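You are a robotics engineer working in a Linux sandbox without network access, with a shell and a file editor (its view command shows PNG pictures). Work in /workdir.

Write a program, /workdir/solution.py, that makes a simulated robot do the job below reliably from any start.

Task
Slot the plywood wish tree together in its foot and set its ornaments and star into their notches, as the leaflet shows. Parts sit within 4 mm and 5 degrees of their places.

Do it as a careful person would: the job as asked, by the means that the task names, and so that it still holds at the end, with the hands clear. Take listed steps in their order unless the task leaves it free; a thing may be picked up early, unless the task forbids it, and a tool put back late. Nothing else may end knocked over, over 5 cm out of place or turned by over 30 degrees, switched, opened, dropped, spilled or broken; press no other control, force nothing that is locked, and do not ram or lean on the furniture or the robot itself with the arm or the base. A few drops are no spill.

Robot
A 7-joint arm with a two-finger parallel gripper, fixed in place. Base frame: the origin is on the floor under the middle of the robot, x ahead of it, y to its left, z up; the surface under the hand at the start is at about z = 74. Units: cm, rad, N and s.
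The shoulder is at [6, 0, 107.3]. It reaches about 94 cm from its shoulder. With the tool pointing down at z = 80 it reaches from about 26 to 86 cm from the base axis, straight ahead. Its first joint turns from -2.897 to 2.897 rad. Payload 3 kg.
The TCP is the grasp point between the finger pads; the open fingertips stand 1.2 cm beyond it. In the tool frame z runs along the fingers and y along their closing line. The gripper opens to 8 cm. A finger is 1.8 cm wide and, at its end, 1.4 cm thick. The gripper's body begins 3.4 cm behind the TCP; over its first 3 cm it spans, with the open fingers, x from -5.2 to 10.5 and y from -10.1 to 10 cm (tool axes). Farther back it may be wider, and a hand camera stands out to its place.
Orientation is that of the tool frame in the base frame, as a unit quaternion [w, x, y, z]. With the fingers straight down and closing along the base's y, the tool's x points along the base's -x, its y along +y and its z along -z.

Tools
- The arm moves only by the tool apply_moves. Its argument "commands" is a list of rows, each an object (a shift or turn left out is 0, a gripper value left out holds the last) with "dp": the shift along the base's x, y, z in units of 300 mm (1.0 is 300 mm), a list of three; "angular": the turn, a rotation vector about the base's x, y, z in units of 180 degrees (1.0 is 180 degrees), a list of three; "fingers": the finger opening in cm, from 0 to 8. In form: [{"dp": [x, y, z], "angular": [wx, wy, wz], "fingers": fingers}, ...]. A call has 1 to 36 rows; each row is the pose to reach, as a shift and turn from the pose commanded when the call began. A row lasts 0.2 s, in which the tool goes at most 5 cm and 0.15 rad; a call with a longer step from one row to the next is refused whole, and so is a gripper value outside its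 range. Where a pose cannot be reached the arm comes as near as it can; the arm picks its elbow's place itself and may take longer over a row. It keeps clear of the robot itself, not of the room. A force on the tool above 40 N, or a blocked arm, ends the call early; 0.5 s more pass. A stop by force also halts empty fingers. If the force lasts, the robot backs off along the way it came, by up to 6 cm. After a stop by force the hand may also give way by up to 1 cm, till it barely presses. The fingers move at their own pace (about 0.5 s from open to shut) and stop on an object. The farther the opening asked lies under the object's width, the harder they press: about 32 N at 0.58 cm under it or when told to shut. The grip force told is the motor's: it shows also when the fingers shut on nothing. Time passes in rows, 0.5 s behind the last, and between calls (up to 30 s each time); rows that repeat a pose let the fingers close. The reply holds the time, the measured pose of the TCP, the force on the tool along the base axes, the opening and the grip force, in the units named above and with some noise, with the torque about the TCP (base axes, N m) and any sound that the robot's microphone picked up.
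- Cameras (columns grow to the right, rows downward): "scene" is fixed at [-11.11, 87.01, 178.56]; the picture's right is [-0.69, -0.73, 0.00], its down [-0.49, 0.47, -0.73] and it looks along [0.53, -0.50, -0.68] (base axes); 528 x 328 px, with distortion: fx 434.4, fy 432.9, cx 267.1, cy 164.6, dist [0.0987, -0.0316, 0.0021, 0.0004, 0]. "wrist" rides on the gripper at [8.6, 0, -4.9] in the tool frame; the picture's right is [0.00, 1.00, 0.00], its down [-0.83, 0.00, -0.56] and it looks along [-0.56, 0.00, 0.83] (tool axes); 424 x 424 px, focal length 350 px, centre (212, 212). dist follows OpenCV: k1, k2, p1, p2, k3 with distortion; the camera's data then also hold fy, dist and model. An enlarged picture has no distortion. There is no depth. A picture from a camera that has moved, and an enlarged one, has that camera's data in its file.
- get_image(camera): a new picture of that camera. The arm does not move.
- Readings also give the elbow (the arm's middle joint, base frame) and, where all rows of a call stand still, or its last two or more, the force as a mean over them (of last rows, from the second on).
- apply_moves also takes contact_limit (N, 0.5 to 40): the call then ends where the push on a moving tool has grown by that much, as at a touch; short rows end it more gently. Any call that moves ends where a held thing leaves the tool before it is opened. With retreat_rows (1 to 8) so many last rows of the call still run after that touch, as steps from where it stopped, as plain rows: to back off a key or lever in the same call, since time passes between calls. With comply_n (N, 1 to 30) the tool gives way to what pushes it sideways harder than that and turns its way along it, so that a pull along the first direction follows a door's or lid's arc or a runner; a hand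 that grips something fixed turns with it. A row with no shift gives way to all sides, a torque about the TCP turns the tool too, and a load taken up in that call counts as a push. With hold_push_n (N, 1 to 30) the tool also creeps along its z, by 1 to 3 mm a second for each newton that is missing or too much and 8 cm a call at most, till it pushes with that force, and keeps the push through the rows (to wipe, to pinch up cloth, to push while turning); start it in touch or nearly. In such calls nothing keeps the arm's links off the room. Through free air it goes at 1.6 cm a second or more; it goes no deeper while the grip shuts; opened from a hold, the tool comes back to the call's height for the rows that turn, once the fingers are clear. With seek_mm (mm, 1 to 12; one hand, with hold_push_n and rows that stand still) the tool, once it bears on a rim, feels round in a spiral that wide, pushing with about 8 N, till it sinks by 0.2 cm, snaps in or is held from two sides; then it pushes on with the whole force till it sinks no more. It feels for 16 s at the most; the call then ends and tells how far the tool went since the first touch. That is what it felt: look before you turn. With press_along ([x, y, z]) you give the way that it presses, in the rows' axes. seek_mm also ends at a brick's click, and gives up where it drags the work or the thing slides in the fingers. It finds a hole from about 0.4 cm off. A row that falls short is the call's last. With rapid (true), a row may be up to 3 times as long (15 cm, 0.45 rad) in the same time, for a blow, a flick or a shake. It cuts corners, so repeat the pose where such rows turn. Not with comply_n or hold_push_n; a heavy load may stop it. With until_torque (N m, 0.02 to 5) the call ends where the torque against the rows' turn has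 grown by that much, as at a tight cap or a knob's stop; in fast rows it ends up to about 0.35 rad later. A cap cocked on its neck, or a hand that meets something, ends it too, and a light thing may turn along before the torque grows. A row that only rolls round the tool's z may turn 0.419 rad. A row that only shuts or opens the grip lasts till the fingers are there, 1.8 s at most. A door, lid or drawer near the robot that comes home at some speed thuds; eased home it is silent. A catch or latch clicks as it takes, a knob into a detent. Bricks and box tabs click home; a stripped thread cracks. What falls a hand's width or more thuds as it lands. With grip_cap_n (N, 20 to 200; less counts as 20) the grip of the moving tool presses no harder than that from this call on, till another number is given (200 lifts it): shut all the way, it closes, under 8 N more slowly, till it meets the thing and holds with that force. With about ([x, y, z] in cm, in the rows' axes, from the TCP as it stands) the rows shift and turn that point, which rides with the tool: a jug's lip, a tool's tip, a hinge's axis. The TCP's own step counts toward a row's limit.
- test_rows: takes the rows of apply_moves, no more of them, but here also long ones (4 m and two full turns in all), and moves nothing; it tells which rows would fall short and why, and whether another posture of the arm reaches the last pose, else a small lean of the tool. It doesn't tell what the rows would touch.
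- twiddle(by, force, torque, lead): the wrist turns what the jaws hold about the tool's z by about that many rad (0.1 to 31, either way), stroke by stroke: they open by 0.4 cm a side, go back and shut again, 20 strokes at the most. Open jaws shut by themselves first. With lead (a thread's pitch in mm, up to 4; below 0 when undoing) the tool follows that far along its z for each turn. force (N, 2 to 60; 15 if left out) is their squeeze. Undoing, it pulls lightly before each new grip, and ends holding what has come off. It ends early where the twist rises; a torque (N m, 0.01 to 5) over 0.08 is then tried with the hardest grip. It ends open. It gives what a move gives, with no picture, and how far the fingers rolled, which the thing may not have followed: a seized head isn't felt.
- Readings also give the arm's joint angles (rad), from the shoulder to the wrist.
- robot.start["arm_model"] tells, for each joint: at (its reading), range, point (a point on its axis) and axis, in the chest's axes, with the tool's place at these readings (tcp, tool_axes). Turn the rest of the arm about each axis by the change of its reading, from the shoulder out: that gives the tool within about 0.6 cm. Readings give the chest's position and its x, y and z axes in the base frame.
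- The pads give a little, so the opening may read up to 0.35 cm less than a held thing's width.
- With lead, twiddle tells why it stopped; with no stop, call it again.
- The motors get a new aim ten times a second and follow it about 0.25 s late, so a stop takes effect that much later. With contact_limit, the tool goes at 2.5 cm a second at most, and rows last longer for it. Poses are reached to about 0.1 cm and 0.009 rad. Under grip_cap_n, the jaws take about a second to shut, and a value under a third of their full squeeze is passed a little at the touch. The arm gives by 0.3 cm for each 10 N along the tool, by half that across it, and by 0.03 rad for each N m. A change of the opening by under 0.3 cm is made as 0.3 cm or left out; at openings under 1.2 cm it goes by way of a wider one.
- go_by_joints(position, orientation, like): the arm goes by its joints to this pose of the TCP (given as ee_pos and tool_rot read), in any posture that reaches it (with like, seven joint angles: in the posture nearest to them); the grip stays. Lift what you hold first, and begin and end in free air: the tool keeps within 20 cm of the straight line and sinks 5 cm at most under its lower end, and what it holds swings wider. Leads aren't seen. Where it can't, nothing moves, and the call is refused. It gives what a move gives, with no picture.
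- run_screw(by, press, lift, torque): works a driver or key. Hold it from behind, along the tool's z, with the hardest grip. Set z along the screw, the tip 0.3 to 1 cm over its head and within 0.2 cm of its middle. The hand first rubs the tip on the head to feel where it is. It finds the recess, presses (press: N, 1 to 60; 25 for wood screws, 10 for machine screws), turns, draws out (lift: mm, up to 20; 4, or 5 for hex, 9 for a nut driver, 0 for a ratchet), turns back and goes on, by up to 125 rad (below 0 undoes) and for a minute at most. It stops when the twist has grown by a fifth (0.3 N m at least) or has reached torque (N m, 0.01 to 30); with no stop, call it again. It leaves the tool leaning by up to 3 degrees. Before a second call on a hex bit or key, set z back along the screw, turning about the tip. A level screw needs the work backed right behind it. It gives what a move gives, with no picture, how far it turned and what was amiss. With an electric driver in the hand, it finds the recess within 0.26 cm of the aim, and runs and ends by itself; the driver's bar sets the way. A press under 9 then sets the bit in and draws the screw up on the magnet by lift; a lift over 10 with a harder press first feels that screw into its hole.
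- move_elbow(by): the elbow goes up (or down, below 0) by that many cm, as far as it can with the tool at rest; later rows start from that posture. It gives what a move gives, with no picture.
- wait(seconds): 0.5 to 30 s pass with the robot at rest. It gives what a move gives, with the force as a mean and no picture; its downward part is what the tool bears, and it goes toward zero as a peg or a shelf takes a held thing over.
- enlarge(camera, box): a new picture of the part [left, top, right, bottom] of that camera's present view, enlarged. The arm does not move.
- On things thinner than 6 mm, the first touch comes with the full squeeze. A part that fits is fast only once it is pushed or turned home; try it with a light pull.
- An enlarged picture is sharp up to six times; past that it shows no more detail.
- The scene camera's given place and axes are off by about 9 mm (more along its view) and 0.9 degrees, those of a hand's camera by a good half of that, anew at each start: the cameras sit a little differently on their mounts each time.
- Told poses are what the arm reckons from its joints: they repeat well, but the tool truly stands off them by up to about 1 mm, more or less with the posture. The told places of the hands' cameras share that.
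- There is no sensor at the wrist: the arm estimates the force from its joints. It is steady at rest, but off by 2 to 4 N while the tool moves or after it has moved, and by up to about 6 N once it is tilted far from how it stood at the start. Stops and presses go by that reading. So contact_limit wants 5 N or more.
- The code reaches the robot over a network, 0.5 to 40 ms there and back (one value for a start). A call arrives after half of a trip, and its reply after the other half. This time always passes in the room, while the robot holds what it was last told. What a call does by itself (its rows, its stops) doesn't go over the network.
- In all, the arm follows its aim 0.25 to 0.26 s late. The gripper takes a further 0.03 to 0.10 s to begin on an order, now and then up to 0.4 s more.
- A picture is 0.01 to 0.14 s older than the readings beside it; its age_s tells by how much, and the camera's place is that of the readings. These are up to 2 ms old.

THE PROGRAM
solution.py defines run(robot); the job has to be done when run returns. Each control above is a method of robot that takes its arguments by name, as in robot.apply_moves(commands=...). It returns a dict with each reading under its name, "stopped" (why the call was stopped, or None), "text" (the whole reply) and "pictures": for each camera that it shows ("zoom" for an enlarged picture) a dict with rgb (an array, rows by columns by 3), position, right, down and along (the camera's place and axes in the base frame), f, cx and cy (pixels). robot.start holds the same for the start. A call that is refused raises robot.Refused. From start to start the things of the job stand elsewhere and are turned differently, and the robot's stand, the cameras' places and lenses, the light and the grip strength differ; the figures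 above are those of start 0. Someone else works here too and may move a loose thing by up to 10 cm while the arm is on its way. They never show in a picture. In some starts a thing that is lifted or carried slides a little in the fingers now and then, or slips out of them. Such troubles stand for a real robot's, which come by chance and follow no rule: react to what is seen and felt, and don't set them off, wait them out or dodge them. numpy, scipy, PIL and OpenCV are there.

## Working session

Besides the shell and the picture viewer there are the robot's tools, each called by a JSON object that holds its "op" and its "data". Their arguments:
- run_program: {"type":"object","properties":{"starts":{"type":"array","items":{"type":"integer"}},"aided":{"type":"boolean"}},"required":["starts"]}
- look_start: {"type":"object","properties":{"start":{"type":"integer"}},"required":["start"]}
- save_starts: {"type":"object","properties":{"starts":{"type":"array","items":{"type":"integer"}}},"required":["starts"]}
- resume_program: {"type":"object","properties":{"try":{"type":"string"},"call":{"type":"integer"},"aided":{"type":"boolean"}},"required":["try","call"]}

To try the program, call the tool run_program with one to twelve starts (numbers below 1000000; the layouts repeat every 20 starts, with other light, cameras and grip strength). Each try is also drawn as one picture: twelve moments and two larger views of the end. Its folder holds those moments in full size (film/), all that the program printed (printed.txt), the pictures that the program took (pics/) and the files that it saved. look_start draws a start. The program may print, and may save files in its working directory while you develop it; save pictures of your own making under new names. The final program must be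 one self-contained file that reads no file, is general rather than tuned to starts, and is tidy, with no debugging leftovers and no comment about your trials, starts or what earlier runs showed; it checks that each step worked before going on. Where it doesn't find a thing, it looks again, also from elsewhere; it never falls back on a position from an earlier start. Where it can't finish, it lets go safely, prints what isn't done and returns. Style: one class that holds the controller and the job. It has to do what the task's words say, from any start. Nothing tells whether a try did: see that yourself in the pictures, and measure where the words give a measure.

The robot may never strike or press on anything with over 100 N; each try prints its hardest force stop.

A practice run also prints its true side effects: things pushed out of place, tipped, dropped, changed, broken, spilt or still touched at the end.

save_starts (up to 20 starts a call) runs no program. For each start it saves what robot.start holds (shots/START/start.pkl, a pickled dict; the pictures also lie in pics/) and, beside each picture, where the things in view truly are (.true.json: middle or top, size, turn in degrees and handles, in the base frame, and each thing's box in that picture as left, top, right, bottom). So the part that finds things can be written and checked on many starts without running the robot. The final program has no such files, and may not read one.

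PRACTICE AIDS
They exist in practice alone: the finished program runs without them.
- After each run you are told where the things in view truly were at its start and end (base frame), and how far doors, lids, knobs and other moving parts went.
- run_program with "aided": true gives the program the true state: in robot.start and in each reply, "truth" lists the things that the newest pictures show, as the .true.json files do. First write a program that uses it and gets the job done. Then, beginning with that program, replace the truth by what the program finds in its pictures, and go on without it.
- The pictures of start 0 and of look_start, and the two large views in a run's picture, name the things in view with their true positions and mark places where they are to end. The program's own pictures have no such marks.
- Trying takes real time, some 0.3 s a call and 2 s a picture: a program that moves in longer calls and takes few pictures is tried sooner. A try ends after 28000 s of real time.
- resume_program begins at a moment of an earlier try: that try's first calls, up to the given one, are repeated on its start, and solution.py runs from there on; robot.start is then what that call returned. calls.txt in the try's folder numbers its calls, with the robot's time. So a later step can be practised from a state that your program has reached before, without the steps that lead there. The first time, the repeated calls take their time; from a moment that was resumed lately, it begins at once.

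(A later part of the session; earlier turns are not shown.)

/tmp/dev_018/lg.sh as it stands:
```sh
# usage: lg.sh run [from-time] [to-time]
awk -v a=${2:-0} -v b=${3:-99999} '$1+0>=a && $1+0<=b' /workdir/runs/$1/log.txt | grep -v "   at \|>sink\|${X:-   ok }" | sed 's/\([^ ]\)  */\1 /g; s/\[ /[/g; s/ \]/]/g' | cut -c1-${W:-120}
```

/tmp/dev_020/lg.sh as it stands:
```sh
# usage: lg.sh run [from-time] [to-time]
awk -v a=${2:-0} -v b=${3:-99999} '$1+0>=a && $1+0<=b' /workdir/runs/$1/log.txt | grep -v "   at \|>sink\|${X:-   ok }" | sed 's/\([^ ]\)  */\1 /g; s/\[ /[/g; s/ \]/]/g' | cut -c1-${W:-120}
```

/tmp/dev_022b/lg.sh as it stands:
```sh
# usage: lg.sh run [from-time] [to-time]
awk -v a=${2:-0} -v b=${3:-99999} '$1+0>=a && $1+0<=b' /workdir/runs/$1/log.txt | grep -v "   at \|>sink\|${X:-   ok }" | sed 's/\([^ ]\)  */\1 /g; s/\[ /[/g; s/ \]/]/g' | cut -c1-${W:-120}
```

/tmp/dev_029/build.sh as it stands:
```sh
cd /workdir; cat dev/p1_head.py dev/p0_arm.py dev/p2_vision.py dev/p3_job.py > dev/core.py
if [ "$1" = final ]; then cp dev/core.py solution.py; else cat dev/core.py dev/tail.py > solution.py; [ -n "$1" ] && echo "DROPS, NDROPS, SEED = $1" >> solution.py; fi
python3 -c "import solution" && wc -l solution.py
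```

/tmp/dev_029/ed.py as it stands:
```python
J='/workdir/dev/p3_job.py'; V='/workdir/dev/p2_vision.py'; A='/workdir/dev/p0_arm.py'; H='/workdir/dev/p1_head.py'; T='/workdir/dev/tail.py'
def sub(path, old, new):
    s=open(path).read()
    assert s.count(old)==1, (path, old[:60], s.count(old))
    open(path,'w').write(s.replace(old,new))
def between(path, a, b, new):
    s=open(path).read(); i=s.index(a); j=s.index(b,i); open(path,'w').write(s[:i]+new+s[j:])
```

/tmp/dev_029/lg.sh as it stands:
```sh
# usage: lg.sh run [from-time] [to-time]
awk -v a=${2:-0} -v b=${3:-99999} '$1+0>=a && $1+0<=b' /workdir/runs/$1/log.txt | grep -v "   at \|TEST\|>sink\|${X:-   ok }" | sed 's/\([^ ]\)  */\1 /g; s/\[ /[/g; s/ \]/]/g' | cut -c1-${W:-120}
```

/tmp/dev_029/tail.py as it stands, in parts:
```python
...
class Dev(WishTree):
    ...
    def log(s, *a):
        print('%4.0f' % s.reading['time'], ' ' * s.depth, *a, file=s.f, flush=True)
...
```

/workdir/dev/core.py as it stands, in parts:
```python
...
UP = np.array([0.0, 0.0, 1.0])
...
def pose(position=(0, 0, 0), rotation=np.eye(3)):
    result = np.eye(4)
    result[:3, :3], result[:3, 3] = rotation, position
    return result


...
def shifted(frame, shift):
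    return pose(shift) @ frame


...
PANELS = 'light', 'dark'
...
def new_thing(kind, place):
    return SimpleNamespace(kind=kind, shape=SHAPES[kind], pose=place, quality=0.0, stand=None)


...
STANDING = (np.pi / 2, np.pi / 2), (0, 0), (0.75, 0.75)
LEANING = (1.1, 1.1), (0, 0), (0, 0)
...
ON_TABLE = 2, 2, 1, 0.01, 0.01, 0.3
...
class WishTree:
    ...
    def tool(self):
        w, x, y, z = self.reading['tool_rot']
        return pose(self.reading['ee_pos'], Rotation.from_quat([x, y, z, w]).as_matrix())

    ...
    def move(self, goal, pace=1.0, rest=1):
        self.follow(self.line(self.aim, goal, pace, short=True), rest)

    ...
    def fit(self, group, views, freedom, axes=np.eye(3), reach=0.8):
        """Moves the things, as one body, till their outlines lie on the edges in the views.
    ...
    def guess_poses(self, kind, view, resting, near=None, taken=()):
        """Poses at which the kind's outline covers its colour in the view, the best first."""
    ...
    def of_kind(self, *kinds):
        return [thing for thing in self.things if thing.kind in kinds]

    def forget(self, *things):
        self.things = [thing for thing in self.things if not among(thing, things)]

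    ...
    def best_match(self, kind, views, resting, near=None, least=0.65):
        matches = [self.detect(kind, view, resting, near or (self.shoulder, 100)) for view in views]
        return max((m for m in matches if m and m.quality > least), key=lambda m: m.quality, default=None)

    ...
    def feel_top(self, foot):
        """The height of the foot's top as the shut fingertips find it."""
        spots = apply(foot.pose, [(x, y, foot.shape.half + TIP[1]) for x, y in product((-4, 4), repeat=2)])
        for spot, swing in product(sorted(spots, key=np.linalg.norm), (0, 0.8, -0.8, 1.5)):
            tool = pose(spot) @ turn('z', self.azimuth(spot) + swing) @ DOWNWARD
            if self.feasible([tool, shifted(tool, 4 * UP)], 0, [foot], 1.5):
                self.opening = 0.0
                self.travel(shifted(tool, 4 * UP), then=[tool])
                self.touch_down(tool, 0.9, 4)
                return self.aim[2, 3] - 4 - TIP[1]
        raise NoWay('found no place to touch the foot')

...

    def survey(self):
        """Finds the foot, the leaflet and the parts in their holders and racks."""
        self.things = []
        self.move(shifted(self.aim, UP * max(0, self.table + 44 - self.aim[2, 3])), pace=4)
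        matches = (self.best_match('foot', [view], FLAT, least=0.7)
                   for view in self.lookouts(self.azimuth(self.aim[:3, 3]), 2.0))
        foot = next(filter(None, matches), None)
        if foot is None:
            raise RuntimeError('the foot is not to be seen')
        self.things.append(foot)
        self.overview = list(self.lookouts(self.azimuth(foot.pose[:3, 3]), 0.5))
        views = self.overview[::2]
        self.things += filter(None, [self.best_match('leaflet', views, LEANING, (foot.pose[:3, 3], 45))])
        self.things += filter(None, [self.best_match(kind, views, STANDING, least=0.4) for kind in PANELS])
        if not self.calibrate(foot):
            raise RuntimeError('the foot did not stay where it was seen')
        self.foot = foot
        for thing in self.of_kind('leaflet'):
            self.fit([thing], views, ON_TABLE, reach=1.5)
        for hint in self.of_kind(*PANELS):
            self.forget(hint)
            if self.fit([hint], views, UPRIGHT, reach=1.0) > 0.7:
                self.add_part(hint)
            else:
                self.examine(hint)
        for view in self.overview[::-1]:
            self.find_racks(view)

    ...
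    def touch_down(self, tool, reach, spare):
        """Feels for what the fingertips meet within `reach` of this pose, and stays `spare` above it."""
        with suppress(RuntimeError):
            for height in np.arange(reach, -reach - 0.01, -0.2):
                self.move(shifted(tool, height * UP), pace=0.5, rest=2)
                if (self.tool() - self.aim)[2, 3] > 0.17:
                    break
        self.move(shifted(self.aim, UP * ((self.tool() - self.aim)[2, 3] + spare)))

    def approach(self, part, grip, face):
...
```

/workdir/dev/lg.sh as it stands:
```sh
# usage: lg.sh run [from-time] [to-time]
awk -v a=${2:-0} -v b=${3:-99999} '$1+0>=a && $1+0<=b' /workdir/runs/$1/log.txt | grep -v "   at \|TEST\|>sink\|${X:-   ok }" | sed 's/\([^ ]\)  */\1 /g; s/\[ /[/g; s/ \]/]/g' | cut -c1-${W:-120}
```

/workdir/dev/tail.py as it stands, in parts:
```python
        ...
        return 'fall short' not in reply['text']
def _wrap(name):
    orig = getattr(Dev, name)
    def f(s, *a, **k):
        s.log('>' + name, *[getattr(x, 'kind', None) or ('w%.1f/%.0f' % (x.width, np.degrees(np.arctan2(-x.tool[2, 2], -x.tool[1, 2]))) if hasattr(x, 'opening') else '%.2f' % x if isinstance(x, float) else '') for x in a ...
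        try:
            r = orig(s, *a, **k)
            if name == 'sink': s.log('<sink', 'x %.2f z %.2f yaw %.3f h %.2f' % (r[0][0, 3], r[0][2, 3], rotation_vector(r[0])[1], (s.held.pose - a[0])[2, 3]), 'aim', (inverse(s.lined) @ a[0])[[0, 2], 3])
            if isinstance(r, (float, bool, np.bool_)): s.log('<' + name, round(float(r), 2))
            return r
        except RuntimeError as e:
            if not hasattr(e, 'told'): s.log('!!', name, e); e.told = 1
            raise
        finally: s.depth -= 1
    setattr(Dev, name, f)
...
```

```bash
cd /workdir && cat > /tmp/e.py <<'E'
from ed import *
sub(J,'''        """Feels for what the fingertips meet within `reach` of this pose, and stays `spare` above it."""
        with suppress(RuntimeError):
            for height in np.arange(reach, -reach - 0.01, -0.2):
                self.move(shifted(tool, height * UP), pace=0.5, rest=2)
                if (self.tool() - self.aim)[2, 3] > 0.17:
                    break
        self.move(shifted(self.aim, UP * ((self.tool() - self.aim)[2, 3] + spare)))
''','''        """Feels for something within `reach` of this pose and stays `spare` above it; False if there is nothing."""
        met = True
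        with suppress(RuntimeError):
            for height in np.arange(reach, -reach - 0.01, -0.2):
                self.move(shifted(tool, height * UP), pace=0.5, rest=2)
                if (self.tool() - self.aim)[2, 3] > 0.17:
                    break
            else:
                met = False
        self.move(shifted(self.aim, UP * ((self.tool() - self.aim)[2, 3] + spare)))
        return met
''')
sub(J,'''                self.touch_down(tool, 0.9, 4)
''','''                if not self.touch_down(tool, 0.9, 4):
                    raise RuntimeError('the fingertips did not meet the foot')
''')
sub(J,'''    def survey(self):
''','''    def find_leaflet(self, foot, views):
        """Notes the leaflet that stands by the foot; it takes several views to tell it from a pale wall."""
        self.forget(*self.of_kind('leaflet'))
        trials = [new_thing('leaflet', guess) for view in views
                  for guess in self.guess_poses('leaflet', view, LEANING, (foot.pose[:3, 3], 45))]
        for trial, reach in product(trials, (3.0, 1.0)):
            trial.quality = self.fit([trial], views, ON_TABLE, reach=reach)
        self.things += sorted((t for t in trials if t.quality > 0.55), key=lambda t: t.quality)[-1:]

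    def survey(self):
''')
sub(J,'''        self.things += filter(None, [self.best_match('leaflet', views, LEANING, (foot.pose[:3, 3], 45))])
        self.things += filter(None, [self.best_match(kind, views, STANDING, least=0.4) for kind in PANELS])
''','''        self.things += filter(None, [self.best_match(kind, views, STANDING, least=0.4) for kind in PANELS])
        self.find_leaflet(foot, views)
''')
sub(J,'''        for thing in self.of_kind('leaflet'):
            self.fit([thing], views, ON_TABLE, reach=1.5)
''','''        self.find_leaflet(foot, views)
''')
sub(T,'''def _wrap(name):''','''    def find_leaflet(s, *a):
        s.quiet += 1; super().find_leaflet(*a); s.quiet -= 1
        s.log('leaflet', [('%.2f' % t.quality, t.pose[:3, 3]) for t in s.of_kind('leaflet')])
def _wrap(name):''')
E
PYTHONPATH=dev python3 /tmp/e.py && sh dev/build.sh && awk 'length>120' dev/core.py | head; cat dev/story.py | head -30
```

```text
1887 solution.py
import sys,re,glob
for f in sorted(sum((glob.glob(f'/workdir/runs/{p}*/log.txt') for p in sys.argv[1:]),[])):
    out=[];blocked=0
    for l in open(f):
        t=l.split()
        if len(t)<2: continue
        if t[1]=='>pick': out.append(t[2][:3]+t[3][1:])
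        if t[1]=='>put_down': out.append('PD')
        if t[1]=='FORCED': out.append('F')
        if t[1]=='>shove': out.append('SHOVE@'+t[0])
        if t[1]=='>turn_tree': out.append('T')
        if t[1]=='>unwind': out.append('U')
        if t[1]=='>examine': out.append('x')
        if t[1]=='!!': out.append('slip' if 'slipped' in l else '[%s %s]'%(t[0],' '.join(t[3:9])))
        if t[1]=='>enter': blocked=0
        if t[1]=='<sink': blocked+=1
        if t[1]=='<enter' and blocked>5: out.append('(%d)'%blocked)
        if t[1]=='<enter' and float(t[2])<0.5: out.append('OK|')
    print(f.split('/')[-2][-3:],' '.join(out))
```

{"op": "run_program", "data": {"starts": [161,167,168,169,173,174,175,176,177,160,163,165]}}

```text
start 161: the program ran to its end; ended at 857 s after 597 calls; force stops 0; side effects: none; picture: runs/036_start161/film.png
truly, at the start (base frame, cm): tree foot middle [52.7, 23.5, 75.3], turned 82.0 degrees; light green tree panel middle [72.8, 50.9, 83.1], turned -116.0 degrees; dark green tree panel middle [65.9, 8.3, 84.9], turned -88.0 degrees; ball ornament middle [59.7, 56.3, 76.9], turned -94.0 degrees; bell ornament middle [59.3, 49.7, 76.9], turned -94.0 degrees; parcel ornament middle [58.9, 43.2, 76.9], turned -94.0 degrees; parcel ornament middle [55.1, 9.3, 76.9], turned -99.0 degrees; star ornament middle [54.1, 2.7, 77.4], turned -99.0 degrees; ball ornament middle [53.0, -3.8, 76.9], turned -99.0 degrees; bell ornament middle [52.0, -10.3, 76.9], turned -99.0 degrees; ornament holder middle [53.6, -0.5, 74.8], turned -99.0 degrees; panel holder middle [65.9, 8.3, 75.2], turned -88.0 degrees
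truly, at the end (base frame, cm): tree foot middle [52.4, 23.7, 75.3], turned -7.0 degrees; light green tree panel middle [52.4, 23.7, 83.3], turned 173.0 degrees; dark green tree panel middle [52.4, 23.7, 85.1], turned -97.0 degrees; ball ornament middle [43.3, 24.9, 80.5], turned -98.0 degrees; bell ornament middle [51.3, 14.5, 80.5], turned -7.0 degrees; parcel ornament middle [58.0, 23.0, 86.2], turned 82.0 degrees; parcel ornament middle [46.9, 24.4, 86.2], turned 83.0 degrees; star ornament middle [52.4, 23.7, 94.9], turned -7.0 degrees; ball ornament middle [61.5, 22.5, 80.5], turned -98.0 degrees; bell ornament middle [53.5, 32.8, 80.5], turned -7.0 degrees
the tree is finished
filled li da be be ba ba pa pa st

start 167: the program ran to its end; ended at 810 s after 559 calls; force stops 0; side effects: none; picture: runs/036_start167/film.png
truly, at the start (base frame, cm): tree foot middle [71.9, 33.2, 75.3], turned -85.0 degrees; light green tree panel middle [69.6, 58.3, 83.1], turned -71.0 degrees; dark green tree panel middle [70.6, -0.4, 84.9], turned -96.0 degrees; ball ornament middle [57.1, 56.7, 76.9], turned -89.0 degrees; bell ornament middle [57.2, 50.1, 76.9], turned -89.0 degrees; parcel ornament middle [57.3, 43.5, 76.9], turned -89.0 degrees; parcel ornament middle [41.6, 28.1, 76.9], turned -70.0 degrees; star ornament middle [43.8, 21.8, 77.4], turned -70.0 degrees; ball ornament middle [46.0, 15.6, 76.9], turned -70.0 degrees; bell ornament middle [48.2, 9.4, 76.9], turned -70.0 degrees; ornament holder middle [44.9, 18.7, 74.8], turned -70.0 degrees; panel holder middle [70.6, -0.4, 75.2], turned -96.0 degrees
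truly, at the end (base frame, cm): tree foot middle [71.7, 33.4, 75.3], turned 135.0 degrees; light green tree panel middle [71.7, 33.4, 83.3], turned 135.0 degrees; dark green tree panel middle [71.7, 33.4, 85.1], turned -135.0 degrees; ball ornament middle [65.3, 40.0, 80.5], turned -135.0 degrees; bell ornament middle [78.2, 40.0, 80.5], turned 136.0 degrees; parcel ornament middle [75.6, 29.4, 86.2], turned 45.0 degrees; parcel ornament middle [67.8, 37.4, 86.2], turned 45.0 degrees; star ornament middle [71.7, 33.4, 94.9], turned -45.0 degrees; ball ornament middle [78.1, 26.9, 80.5], turned -135.0 degrees; bell ornament middle [65.3, 26.8, 80.5], turned 136.0 degrees; ornament holder middle [44.9, 18.7, 74.8], turned -70.0 degrees
the tree is finished
filled li da be be ba ba pa pa st

start 168: the program ran to its end; ended at 919 s after 659 calls; force stops 0; side effects: none; picture: runs/036_start168/film.png
truly, at the start (base frame, cm): tree foot middle [37.2, 64.7, 75.3], turned -33.0 degrees; light green tree panel middle [23.2, 82.5, 83.1], turned -15.0 degrees; dark green tree panel middle [55.3, 46.1, 84.9], turned -49.0 degrees; ball ornament middle [6.3, 76.5, 76.9], turned -39.0 degrees; bell ornament middle [11.5, 72.4, 76.9], turned -39.0 degrees; parcel ornament middle [16.6, 68.2, 76.9], turned -39.0 degrees; parcel ornament middle [39.9, 47.7, 76.9], turned -47.0 degrees; star ornament middle [44.4, 42.9, 77.4], turned -47.0 degrees; ball ornament middle [49.0, 38.1, 76.9], turned -47.0 degrees; bell ornament middle [53.5, 33.4, 76.9], turned -47.0 degrees
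truly, at the end (base frame, cm): tree foot middle [36.9, 64.9, 75.3], turned -48.0 degrees; light green tree panel middle [36.9, 65.0, 83.3], turned -48.0 degrees; dark green tree panel middle [36.9, 65.0, 85.2], turned 41.0 degrees; ball ornament middle [43.1, 58.2, 80.5], turned 42.0 degrees; bell ornament middle [30.0, 58.9, 80.6], turned -49.0 degrees; parcel ornament middle [33.1, 69.1, 86.2], turned -138.0 degrees; parcel ornament middle [40.7, 60.9, 86.2], turned -138.0 degrees; star ornament middle [36.9, 65.0, 94.9], turned -48.0 degrees; ball ornament middle [30.7, 71.7, 80.5], turned 42.0 degrees; bell ornament middle [43.8, 71.0, 80.6], turned -49.0 degrees
the tree is finished
filled li da be be ba ba pa pa st

start 169: the program ran to its end; ended at 903 s after 626 calls; force stops 0; side effects: none; picture: runs/036_start169/film.png
truly, at the start (base frame, cm): tree foot middle [45.6, 65.6, 75.3], turned -35.0 degrees; light green tree panel middle [32.9, 82.9, 83.1], turned -58.0 degrees; dark green tree panel middle [65.8, 47.0, 84.9], turned -69.0 degrees; ball ornament middle [18.3, 73.1, 76.9], turned -53.0 degrees; bell ornament middle [22.4, 67.9, 76.9], turned -53.0 degrees; parcel ornament middle [26.4, 62.6, 76.9], turned -53.0 degrees; parcel ornament middle [36.1, 44.8, 76.9], turned -44.0 degrees; star ornament middle [40.8, 40.2, 77.4], turned -44.0 degrees; ball ornament middle [45.6, 35.6, 76.9], turned -44.0 degrees; bell ornament middle [50.4, 31.0, 76.9], turned -44.0 degrees; ornament holder middle [43.2, 37.9, 74.8], turned -44.0 degrees; ornament holder middle [22.4, 67.9, 74.8], turned -53.0 degrees
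truly, at the end (base frame, cm): tree foot middle [46.1, 65.7, 75.3], turned -22.0 degrees; light green tree panel middle [46.1, 65.7, 83.3], turned -22.0 degrees; dark green tree panel middle [46.1, 65.8, 85.1], turned -111.0 degrees; ball ornament middle [37.6, 69.2, 80.5], turned -112.0 degrees; bell ornament middle [42.8, 57.1, 80.5], turned -21.0 degrees; parcel ornament middle [51.3, 63.6, 86.2], turned 68.0 degrees; parcel ornament middle [40.9, 67.8, 86.2], turned 68.0 degrees; star ornament middle [46.1, 65.7, 94.9], turned -22.0 degrees; ball ornament middle [54.6, 62.3, 80.5], turned 67.0 degrees; bell ornament middle [49.4, 74.4, 80.5], turned -21.0 degrees
setback: the ball slipped out of the fingers
the tree is finished
filled li da be be ba ba pa pa st

start 173: the program ran to its end; ended at 715 s after 520 calls; force stops 0; side effects: none; picture: runs/036_start173/film.png
truly, at the start (base frame, cm): tree foot middle [73.1, 20.7, 75.3], turned -150.0 degrees; light green tree panel middle [68.7, 49.9, 83.1], turned -101.0 degrees; dark green tree panel middle [67.2, -3.9, 84.9], turned -80.0 degrees; ball ornament middle [57.1, 50.9, 76.9], turned -103.0 degrees; bell ornament middle [55.6, 44.5, 76.9], turned -103.0 degrees; parcel ornament middle [54.1, 38.1, 76.9], turned -103.0 degrees; parcel ornament middle [51.4, 19.3, 76.9], turned -118.0 degrees; star ornament middle [48.3, 13.5, 77.4], turned -118.0 degrees; ball ornament middle [45.1, 7.7, 76.9], turned -118.0 degrees; bell ornament middle [42.0, 1.9, 76.9], turned -118.0 degrees; ornament holder middle [46.7, 10.6, 74.8], turned -118.0 degrees; panel holder middle [67.2, -3.9, 75.2], turned -80.0 degrees
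truly, at the end (base frame, cm): tree foot middle [72.9, 20.7, 75.3], turned 137.0 degrees; light green tree panel middle [72.9, 20.8, 83.3], turned -43.0 degrees; dark green tree panel middle [73.0, 20.8, 85.1], turned -134.0 degrees; ball ornament middle [79.7, 14.6, 80.5], turned -134.0 degrees; bell ornament middle [79.3, 27.5, 80.5], turned 136.0 degrees; parcel ornament middle [77.0, 17.0, 86.2], turned 47.0 degrees; parcel ornament middle [68.8, 24.6, 86.2], turned 47.0 degrees; star ornament middle [73.0, 20.8, 94.9], turned 137.0 degrees; ball ornament middle [66.2, 27.0, 80.5], turned 48.0 degrees; bell ornament middle [66.6, 14.2, 80.5], turned 137.0 degrees; ornament holder middle [46.7, 10.6, 74.8], turned -118.0 degrees
setback: the ball cannot be set in as it is held
the tree is finished
filled li da be be ba ba pa pa st

start 174: the program ran to its end; ended at 744 s after 534 calls; force stops 0; side effects: none; picture: runs/036_start174/film.png
truly, at the start (base frame, cm): tree foot middle [67.6, 32.1, 75.3], turned 149.0 degrees; light green tree panel middle [70.1, 57.5, 83.1], turned -101.0 degrees; dark green tree panel middle [66.3, 4.7, 84.9], turned -80.0 degrees; ball ornament middle [56.8, 62.6, 76.9], turned -82.0 degrees; bell ornament middle [57.6, 56.1, 76.9], turned -82.0 degrees; parcel ornament middle [58.5, 49.5, 76.9], turned -82.0 degrees; parcel ornament middle [53.6, 11.0, 76.9], turned -88.0 degrees; star ornament middle [53.8, 4.4, 77.4], turned -88.0 degrees; ball ornament middle [54.0, -2.2, 76.9], turned -88.0 degrees; bell ornament middle [54.3, -8.8, 76.9], turned -88.0 degrees; ornament holder middle [57.6, 56.1, 74.8], turned -82.0 degrees; ornament holder middle [53.9, 1.1, 74.8], turned -88.0 degrees
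truly, at the end (base frame, cm): tree foot middle [67.6, 31.9, 75.3], turned -42.0 degrees; light green tree panel middle [67.6, 32.0, 83.3], turned 138.0 degrees; dark green tree panel middle [67.6, 32.0, 85.2], turned 48.0 degrees; ball ornament middle [74.4, 25.9, 80.5], turned 48.0 degrees; bell ornament middle [73.8, 38.8, 80.5], turned 138.0 degrees; parcel ornament middle [63.4, 35.7, 86.2], turned -132.0 degrees; parcel ornament middle [71.7, 28.2, 86.2], turned -132.0 degrees; star ornament middle [67.6, 32.1, 94.9], turned -42.0 degrees; ball ornament middle [60.7, 38.1, 80.5], turned 49.0 degrees; bell ornament middle [61.4, 25.2, 80.5], turned 138.0 degrees
the tree is finished
filled li da be be ba ba pa pa st

start 175: the program ran to its end; ended at 824 s after 597 calls; force stops 0; side effects: none; picture: runs/036_start175/film.png
truly, at the start (base frame, cm): tree foot middle [76.0, 25.1, 75.3], turned 96.0 degrees; light green tree panel middle [76.0, 53.8, 83.1], turned -63.0 degrees; dark green tree panel middle [73.0, -1.6, 84.9], turned -60.0 degrees; ball ornament middle [52.5, 48.1, 76.9], turned -56.0 degrees; bell ornament middle [56.2, 42.7, 76.9], turned -56.0 degrees; parcel ornament middle [59.9, 37.2, 76.9], turned -56.0 degrees; parcel ornament middle [53.2, 17.9, 76.9], turned -109.0 degrees; star ornament middle [51.0, 11.7, 77.4], turned -109.0 degrees; ball ornament middle [48.8, 5.5, 76.9], turned -109.0 degrees; bell ornament middle [46.6, -0.8, 76.9], turned -109.0 degrees; ornament holder middle [49.9, 8.6, 74.8], turned -109.0 degrees
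truly, at the end (base frame, cm): tree foot middle [76.4, 25.2, 75.3], turned 112.0 degrees; light green tree panel middle [76.4, 25.1, 83.3], turned -68.0 degrees; dark green tree panel middle [76.4, 25.2, 85.1], turned 21.0 degrees; ball ornament middle [72.9, 33.6, 80.5], turned -158.0 degrees; bell ornament middle [67.9, 21.8, 80.5], turned -69.0 degrees; parcel ornament middle [78.5, 20.0, 86.2], turned -159.0 degrees; parcel ornament middle [74.3, 30.3, 86.2], turned 22.0 degrees; star ornament middle [76.5, 25.1, 94.9], turned -68.0 degrees; ball ornament middle [79.9, 16.6, 80.5], turned -158.0 degrees; bell ornament middle [85.0, 28.5, 80.5], turned -69.0 degrees; ornament holder middle [49.9, 8.6, 74.8], turned -109.0 degrees
the tree is finished
filled li da be be ba ba pa pa st

start 176: the program ran to its end; ended at 1806 s after 1113 calls; force stops 1, the hardest at 40 N; side effects: none; picture: runs/036_start176/film.png
truly, at the start (base frame, cm): tree foot middle [64.8, 9.6, 75.3], turned 178.0 degrees; light green tree panel middle [64.2, 41.9, 83.1], turned -122.0 degrees; dark green tree panel middle [80.8, -12.9, 84.9], turned -91.0 degrees; ball ornament middle [42.8, 34.4, 76.9], turned -97.0 degrees; bell ornament middle [42.0, 27.9, 76.9], turned -97.0 degrees; parcel ornament middle [41.1, 21.3, 76.9], turned -97.0 degrees; parcel ornament middle [51.8, 9.4, 76.9], turned -106.0 degrees; star ornament middle [50.0, 3.0, 77.4], turned -106.0 degrees; ball ornament middle [48.2, -3.4, 76.9], turned -106.0 degrees; bell ornament middle [46.4, -9.7, 76.9], turned -106.0 degrees; ornament holder middle [42.0, 27.9, 74.8], turned -97.0 degrees; panel holder middle [64.2, 41.9, 75.2], turned -122.0 degrees
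truly, at the end (base frame, cm): tree foot middle [69.1, 5.8, 75.3], turned -53.0 degrees; light green tree panel middle [69.1, 5.7, 83.3], turned 127.0 degrees; dark green tree panel middle [69.1, 5.8, 85.2], turned 38.0 degrees; ball ornament middle [74.7, -1.6, 80.5], turned 37.0 degrees; bell ornament middle [61.9, 0.1, 80.5], turned -51.0 degrees; parcel ornament middle [72.5, 1.3, 86.2], turned -143.0 degrees; parcel ornament middle [65.8, 10.2, 86.2], turned 37.0 degrees; star ornament middle [69.2, 5.8, 94.9], turned -53.0 degrees; ball ornament middle [63.6, 13.1, 80.5], turned -143.0 degrees; bell ornament middle [76.4, 11.5, 80.5], turned -52.0 degrees; ornament holder middle [49.1, -0.2, 74.8], turned -106.0 degrees
setback: the bell slipped out of the fingers
setback: the ball slipped out of the fingers
setback: the fingers did not close on the ball as they should
setback: the ball slipped out of the fingers
setback: the bell slipped out of the fingers
setback: the ball is not where it was
setback: the ball slipped out of the fingers
the tree is finished
filled li da be be ba ba pa pa st

start 177: the program ran to its end; ended at 1267 s after 862 calls; force stops 0; side effects: none; picture: runs/036_start177/film.png
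truly, at the start (base frame, cm): tree foot middle [69.0, 28.7, 75.3], turned -86.0 degrees; light green tree panel middle [64.7, 51.1, 83.1], turned -122.0 degrees; dark green tree panel middle [68.7, -0.5, 84.9], turned -89.0 degrees; ball ornament middle [44.1, 50.2, 76.9], turned -85.0 degrees; bell ornament middle [44.6, 43.6, 76.9], turned -85.0 degrees; parcel ornament middle [45.2, 37.1, 76.9], turned -85.0 degrees; parcel ornament middle [41.9, 21.2, 76.9], turned -95.0 degrees; star ornament middle [41.3, 14.7, 77.4], turned -95.0 degrees; ball ornament middle [40.7, 8.1, 76.9], turned -95.0 degrees; bell ornament middle [40.1, 1.5, 76.9], turned -95.0 degrees; ornament holder middle [41.0, 11.4, 74.8], turned -95.0 degrees; panel holder middle [68.7, -0.5, 75.2], turned -89.0 degrees
truly, at the end (base frame, cm): tree foot middle [67.8, 29.0, 75.3], turned -28.0 degrees; light green tree panel middle [67.7, 29.0, 83.3], turned -28.0 degrees; dark green tree panel middle [67.8, 29.1, 85.2], turned 62.0 degrees; ball ornament middle [75.9, 24.8, 80.5], turned -117.0 degrees; bell ornament middle [63.4, 21.0, 80.5], turned -29.0 degrees; parcel ornament middle [62.8, 31.6, 86.2], turned 63.0 degrees; parcel ornament middle [72.7, 26.5, 86.2], turned -118.0 degrees; star ornament middle [67.8, 29.1, 94.9], turned 152.0 degrees; ball ornament middle [59.6, 33.3, 80.5], turned 63.0 degrees; bell ornament middle [72.2, 37.1, 80.5], turned -28.0 degrees; ornament holder middle [41.1, 11.7, 74.8], turned -95.0 degrees
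setback: stopped in row 6: the held thing left the tool; the commanded pose is now the measured one
setback: the star does not go in
setback: the star slipped out of the fingers
setback: the star slipped out of the fingers
the tree is finished
filled li da be be ba ba pa pa st

start 160: the program ran to its end; ended at 775 s after 533 calls; force stops 0; side effects: none; picture: runs/036_start160/film.png
truly, at the start (base frame, cm): tree foot middle [67.9, 20.7, 75.3], turned -4.0 degrees; light green tree panel middle [62.6, 51.1, 83.1], turned -70.0 degrees; dark green tree panel middle [64.0, -5.7, 84.9], turned -69.0 degrees; ball ornament middle [39.8, 40.1, 76.9], turned -52.0 degrees; bell ornament middle [43.9, 34.9, 76.9], turned -52.0 degrees; parcel ornament middle [48.0, 29.7, 76.9], turned -52.0 degrees; parcel ornament middle [52.8, 17.6, 76.9], turned -95.0 degrees; star ornament middle [52.2, 11.0, 77.4], turned -95.0 degrees; ball ornament middle [51.6, 4.4, 76.9], turned -95.0 degrees; bell ornament middle [50.9, -2.1, 76.9], turned -95.0 degrees; panel holder middle [64.0, -5.7, 75.2], turned -69.0 degrees; ornament holder middle [51.9, 7.7, 74.8], turned -95.0 degrees
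truly, at the end (base frame, cm): tree foot middle [66.5, 20.5, 75.3], turned -150.0 degrees; light green tree panel middle [66.5, 20.5, 83.3], turned -150.0 degrees; dark green tree panel middle [66.5, 20.5, 85.1], turned 120.0 degrees; ball ornament middle [58.6, 15.9, 80.5], turned 120.0 degrees; bell ornament middle [61.9, 28.4, 80.5], turned 30.0 degrees; parcel ornament middle [71.4, 23.3, 86.2], turned -59.0 degrees; parcel ornament middle [61.7, 17.7, 86.2], turned -60.0 degrees; star ornament middle [66.5, 20.4, 94.9], turned 30.0 degrees; ball ornament middle [74.5, 25.1, 80.5], turned -60.0 degrees; ornament holder middle [51.8, 7.7, 74.8], turned -96.0 degrees
the tree is finished
filled li da be be ba ba pa pa st

start 163: the program ran to its end; ended at 962 s after 620 calls; force stops 0; side effects: none; picture: runs/036_start163/film.png
truly, at the start (base frame, cm): tree foot middle [70.3, 11.6, 75.3], turned -179.0 degrees; light green tree panel middle [65.8, 37.7, 83.1], turned -87.0 degrees; dark green tree panel middle [66.6, -11.5, 84.9], turned -93.0 degrees; ball ornament middle [55.8, 47.7, 76.9], turned -120.0 degrees; bell ornament middle [52.5, 42.0, 76.9], turned -120.0 degrees; parcel ornament middle [49.2, 36.3, 76.9], turned -120.0 degrees; parcel ornament middle [53.1, 18.6, 76.9], turned -101.0 degrees; star ornament middle [51.8, 12.1, 77.4], turned -101.0 degrees; ball ornament middle [50.5, 5.6, 76.9], turned -101.0 degrees; bell ornament middle [49.2, -0.8, 76.9], turned -101.0 degrees; ornament holder middle [51.2, 8.9, 74.8], turned -101.0 degrees
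truly, at the end (base frame, cm): tree foot middle [69.4, 8.3, 75.3], turned -32.0 degrees; light green tree panel middle [69.4, 8.3, 83.3], turned 148.0 degrees; dark green tree panel middle [69.4, 8.3, 85.2], turned 58.0 degrees; ball ornament middle [77.2, 3.4, 80.5], turned -122.0 degrees; bell ornament middle [74.2, 16.1, 80.6], turned -32.0 degrees; parcel ornament middle [74.2, 5.3, 86.2], turned 58.0 degrees; parcel ornament middle [64.7, 11.2, 86.2], turned 58.0 degrees; star ornament middle [69.5, 8.3, 94.9], turned -32.0 degrees; ball ornament middle [61.7, 13.1, 80.5], turned 59.0 degrees; bell ornament middle [64.5, 0.5, 80.6], turned 148.0 degrees; ornament holder middle [51.1, 8.9, 74.8], turned -102.0 degrees
the tree is finished
filled li da be be ba ba pa pa st

start 165: the program ran to its end; ended at 799 s after 579 calls; force stops 0; side effects: none; picture: runs/036_start165/film.png
truly, at the start (base frame, cm): tree foot middle [71.7, 12.2, 75.3], turned 150.0 degrees; light green tree panel middle [72.1, 40.8, 83.1], turned -101.0 degrees; dark green tree panel middle [69.9, -17.5, 84.9], turned -124.0 degrees; ball ornament middle [51.1, 36.5, 76.9], turned -97.0 degrees; bell ornament middle [50.3, 29.9, 76.9], turned -97.0 degrees; parcel ornament middle [49.4, 23.4, 76.9], turned -97.0 degrees; parcel ornament middle [51.5, 11.8, 76.9], turned -88.0 degrees; star ornament middle [51.7, 5.2, 77.4], turned -88.0 degrees; ball ornament middle [51.9, -1.4, 76.9], turned -88.0 degrees; bell ornament middle [52.2, -8.0, 76.9], turned -88.0 degrees; ornament holder middle [51.8, 1.9, 74.8], turned -88.0 degrees; ornament holder middle [50.3, 29.9, 74.8], turned -97.0 degrees; panel holder middle [69.9, -17.5, 75.2], turned -124.0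 degrees
truly, at the end (base frame, cm): tree foot middle [72.2, 12.2, 75.3], turned -40.0 degrees; light green tree panel middle [72.3, 12.2, 83.3], turned 141.0 degrees; dark green tree panel middle [72.2, 12.2, 85.1], turned 50.0 degrees; bell ornament middle [78.1, 19.2, 80.5], turned -41.0 degrees; parcel ornament middle [67.9, 15.7, 86.2], turned 51.0 degrees; parcel ornament middle [76.6, 8.6, 86.2], turned -129.0 degrees; star ornament middle [72.3, 12.2, 94.9], turned -40.0 degrees; ball ornament middle [65.2, 18.0, 80.5], turned 51.0 degrees; bell ornament middle [66.3, 5.1, 80.5], turned 140.0 degrees; ornament holder middle [51.8, 1.9, 74.8], turned -88.0 degrees
setback: the ball slipped out of the fingers
the tree is finished
filled li da be be ba ba pa pa st
```

```bash
cd /workdir && python3 dev/story.py 036 && grep -h "leaflet" runs/036_*/log.txt | cut -c1-80 | paste - - | cut -c1-170
```

```text
160 lig7.5/10 OK| dar2.2/-0 OK| bel0.8/18 OK| T bal1.0/18 OK| bal1.0/18 OK| T bel0.8/18 OK| par3.4/18 OK| par3.4/25 OK| sta5.7/-0 U OK|
161 lig7.5/28 OK| dar2.2/-0 OK| bel0.8/18 OK| bal4.2/36 OK| T bel0.8/18 OK| U bal1.0/18 OK| par3.4/25 OK| U T par3.4/25 OK| U sta5.7/-0 OK| U
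163 lig7.5/10 OK| dar2.2/-0 U OK| bel0.8/18 OK| T bel0.8/18 OK| bal1.0/18 OK| T bal1.0/18 OK| par3.4/25 OK| T T par3.4/18 OK| U sta5.7/-0 OK|
165 lig7.5/10 OK| dar2.2/-0 U OK| bel0.8/18 OK| bal1.0/18 OK| T bel0.8/18 OK| bal1.0/18 slip bal1.0/18 OK| par3.4/25 OK| T par3.4/25 OK| sta5.7/-0 OK|
167 lig7.5/28 OK| dar2.2/-0 OK| bel0.8/18 OK| bal1.0/18 OK| T bel0.8/18 OK| bal1.0/18 OK| par3.4/25 OK| T par3.4/25 OK| sta5.7/-0 OK|
168 lig7.5/20 OK| dar2.2/-0 U (14) OK| bal4.2/36 OK| T bel0.8/18 OK| bel0.8/18 OK| bal1.0/18 OK| par3.4/18 OK| T par3.4/18 OK| sta5.7/10 OK|
169 lig7.5/36 OK| U T dar2.2/10 OK| bel0.8/18 OK| bal4.2/36 OK| T bel0.8/18 OK| bal1.0/18 slip x T bal4.2/50 OK| par3.4/18 OK| T par3.4/25 OK| sta5.7/-0 OK|
173 lig7.5/10 OK| dar2.2/-0 OK| bel0.8/18 U OK| bel0.8/18 OK| T bal1.0/18 [368 the ball cannot be set in] PD OK| bal1.0/18 OK| bal1.0/18 OK| par3.4/25 OK| par3.4/25 OK| sta5.7/10 OK|
174 lig7.5/36 OK| dar2.2/-0 U OK| bel0.8/18 OK| bal1.0/18 OK| T T T T T bel0.8/18 OK| bal1.0/18 OK| par3.4/25 OK| T par3.4/25 OK| sta5.7/-0 OK|
175 lig7.5/28 OK| dar2.2/-0 (8) OK| bel0.8/18 OK| bal1.0/18 OK| T bel0.8/18 U OK| bal1.0/18 OK| par3.4/18 OK| T par3.4/25 OK| sta5.7/-0 OK|
176 U x lig7.5/10 OK| dar2.2/-0 OK| bel0.8/18 slip x bel4.5/90 PD x bel0.8/18 OK| T bal1.0/18 slip x bal4.5/90 [533 the fingers did not close on] x bal4.5/90 PD x U bal1.0/18 slip x bel4.5/90 PD slip x bal4.2/90 [747 the ball is not where it] x bal4.5/90 PD x T SHOVE@840 x bal4.2/90 PD x U bal4.2/50 OK| T bel0.8/60 OK| T bal4.2/50 slip x bal4.2/90 PD x bal4.2/90 PD x bal4.2/50 OK| par3.4/25 OK| T T par3.4/18 OK| sta5.7/-0 OK|
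177 x lig7.5/10 OK| dar2.2/-0 OK| bal4.2/36 OK| T bel0.8/18 OK| bal1.0/18 OK| T bel0.8/18 OK| par3.4/18 OK| T par3.4/25 OK| sta5.7/10 [843 stopped in row 6: the held] PD [982 the star does not go in] PD slip U x sta5.7/117 PD x U sta5.7/50 slip x sta5.7/50 OK|
  28   leaflet [('0.81', array([104.28,  25.16,  87.59]))]	  67   leaflet [('0.96', array([84.4 , 33.05, 87.77]))]
  20   leaflet [('0.98', array([90.83, 15.31, 87.35]))]	  59   leaflet [('0.92', array([90.87, 15.55, 87.51]))]
  18   leaflet [('0.97', array([88.66, 21.77, 88.09]))]	  59   leaflet [('0.96', array([89.56, 21.63, 87.67]))]
  19   leaflet [('0.78', array([92.54, 18.02, 87.19]))]	  58   leaflet [('0.97', array([91.6 , 18.12, 87.27]))]
  20   leaflet [('0.93', array([87.87, 20.7 , 86.59]))]	  60   leaflet [('0.95', array([88.02, 20.34, 87.79]))]
  26   leaflet [('0.85', array([51.03, 79.4 , 88.75]))]	  69   leaflet [('0.98', array([51.43, 80.04, 87.33]))]
  21   leaflet [('0.92', array([60.73, 77.88, 86.34]))]	  61   leaflet [('0.97', array([60.5 , 77.58, 87.35]))]
  20   leaflet [('0.90', array([92.34, 24.34, 86.73]))]	  60   leaflet [('0.94', array([92.12, 23.48, 87.26]))]
  22   leaflet [('0.99', array([86.68, 29.21, 87.92]))]	  63   leaflet [('0.86', array([87.18, 28.93, 87.84]))]
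  19   leaflet [('0.97', array([96.35, 18.55, 88.2 ]))]	  60   leaflet [('1.00', array([97.5 , 18.24, 87.43]))]
  34   leaflet [('0.82', array([84.87, 22.63, 87.53]))]	  82   leaflet [('0.91', array([84.18, 22.86, 87.76]))]
  20   leaflet [('0.78', array([87.4 , 33.24, 87.87]))]	  59   leaflet [('0.95', array([86.71, 33.15, 87.38]))]
```

View /workdir/runs/036_start176/film.png

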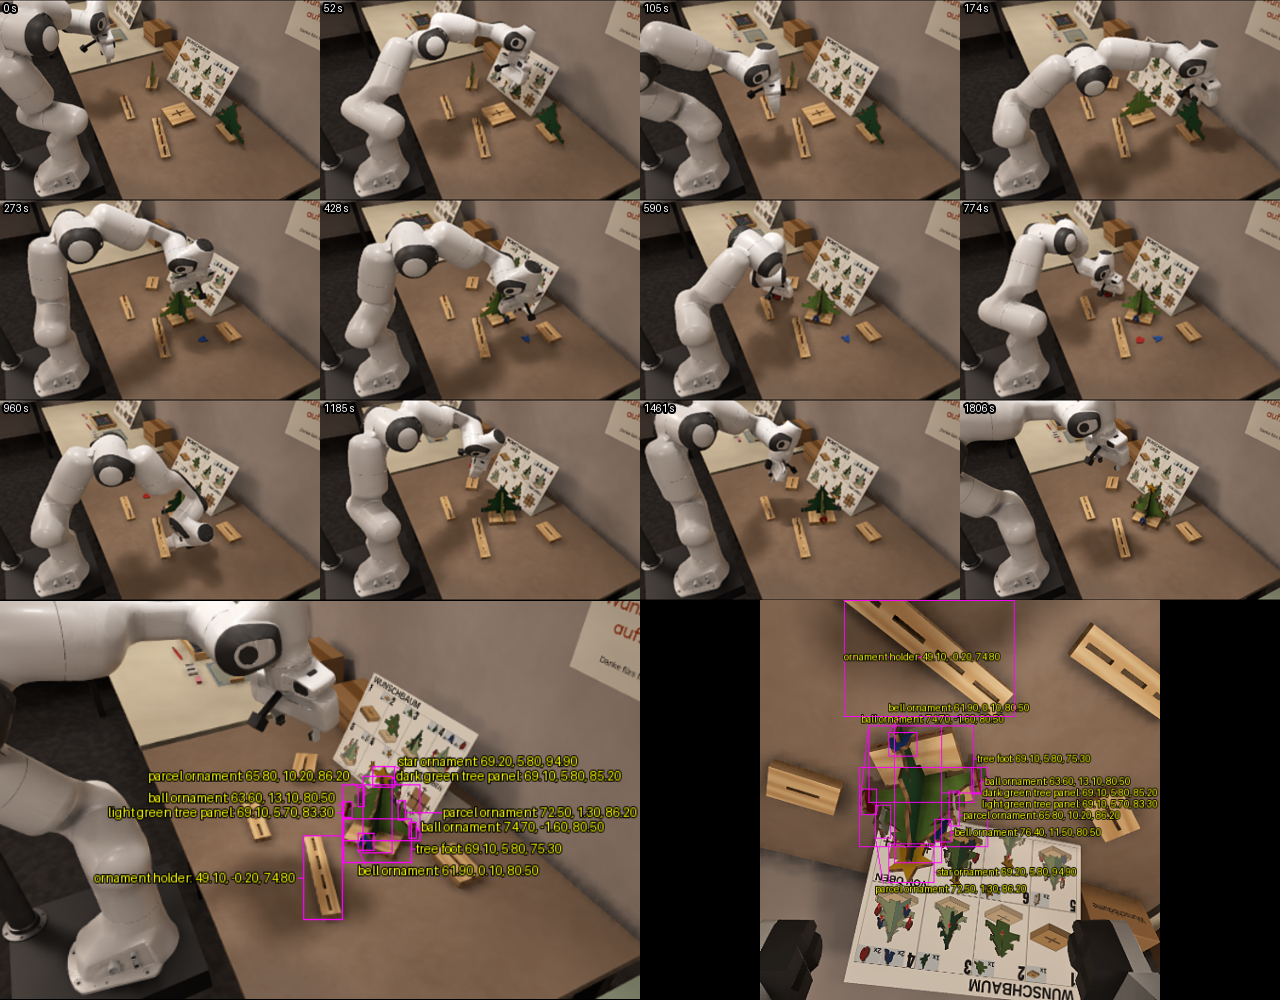

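```bash
cd /workdir && grep -n ">turn_tree\|>pick\|fit foot" runs/036_start174/log.txt | sed 's/  */ /g' | cut -c1-110 | sed -n 8,45p; echo; sh dev/lg.sh 036_start173 345 400 | head -30; echo; sh dev/lg.sh 036_start177 825 990 | head -70
```

```text
35: 44 fit foot v10 0.91 [66.89 32.25 75.49] d0.58 r0.2
38: 48 fit foot v11 1.00 [66.9 31.72 75.48] d0.53 r0.1
40: 48 fit foot v11 0.91 [66.9 31.72 75.48] d0.53 r0.1
78: 81 >pick light w7.5/36 
90: 103 fit foot v18 0.00 [67.59 32. 75.33] d0.00 r0.0
93: 103 fit foot v20 0.00 [67.59 32. 75.33] d0.00 r0.0
115: 126 fit foot+ v22 0.62 [67.48 31.8 75.52] d0.30 r0.3
118: 126 >pick dark w2.2/-0 
199: 203 fit foot+ v36 0.72 [67.57 31.99 75.3 ] d0.04 r0.0
223: 226 >pick bell w0.8/18 
264: 274 >pick ball w1.0/18 
305: 324 >turn_tree -2.88 
307: 324 >turn_tree -2.88 
309: 324 >turn_tree -2.88 
311: 324 >turn_tree -2.88 
313: 324 >turn_tree -2.62 
328: 372 >pick bell w0.8/18 
369: 426 >pick ball w1.0/18 
426: 505 >pick parcel w3.4/25 
441: 524 fit foot+ v90 0.72 [67.57 31.76 75.3 ] d0.03 r0.2
467: 551 >turn_tree -0.79 
482: 583 >pick parcel w3.4/25 
551: 687 >pick star w5.7/-0 

 354 <turn_tree 1.0
 354 >pick ball w1.0/18 
 368 >insert ball
 368 !! insert the ball cannot be set in as it is held
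 368 >put_down
 368 >insert ball
 370 >enter ball 2.90 0.00
 384 <sink x -0.04 z -0.04 yaw -0.002 h -0.02 aim [0. 0.]
 384 <enter -0.02
 388 >find_tree
 398 >pick ball w1.0/18 

 843 !! pick stopped in row 6: the held thing left the tool; the commanded pose is now the measured one
 843 >put_down
 843 >insert star
 844 fit star v136 0.06 [41.12 14.8 78.06] d0.16 r1.3
 860 fit star v138 0.99 [41.29 15.03 78.03] d0.11 r3.3
 860 >enter star 2.90 0.00
 870 <sink x -0.01 z 0.06 yaw 0.004 h 0.90 aim [0. 0.]
 882 <sink x -0.00 z 0.00 yaw -0.003 h 0.91 aim [0. 0.]
 894 <sink x 0.01 z -0.01 yaw -0.002 h 0.93 aim [0. -0.04]
 906 <sink x -0.00 z 0.00 yaw -0.003 h 0.91 aim [0. -0.1]
 918 <sink x 0.02 z -0.01 yaw -0.001 h 0.89 aim [0. 0.1]
 931 <sink x 0.04 z 0.02 yaw -0.002 h 0.86 aim [0. 0.14]
 943 <sink x 0.04 z -0.06 yaw 0.002 h 0.91 aim [0. -0.14]
 955 <sink x -0.03 z 0.05 yaw 0.002 h 0.90 aim [0. -0.14]
 967 <sink x 0.03 z 0.04 yaw 0.003 h 0.91 aim [0. -0.14]
 979 <sink x -0.04 z 0.01 yaw -0.007 h 0.90 aim [0. -0.16]
 982 !! enter the star does not go in
 982 >put_down
 988 !! put_down the star slipped out of the fingers
 988 >search 
 988 >unwind 
```

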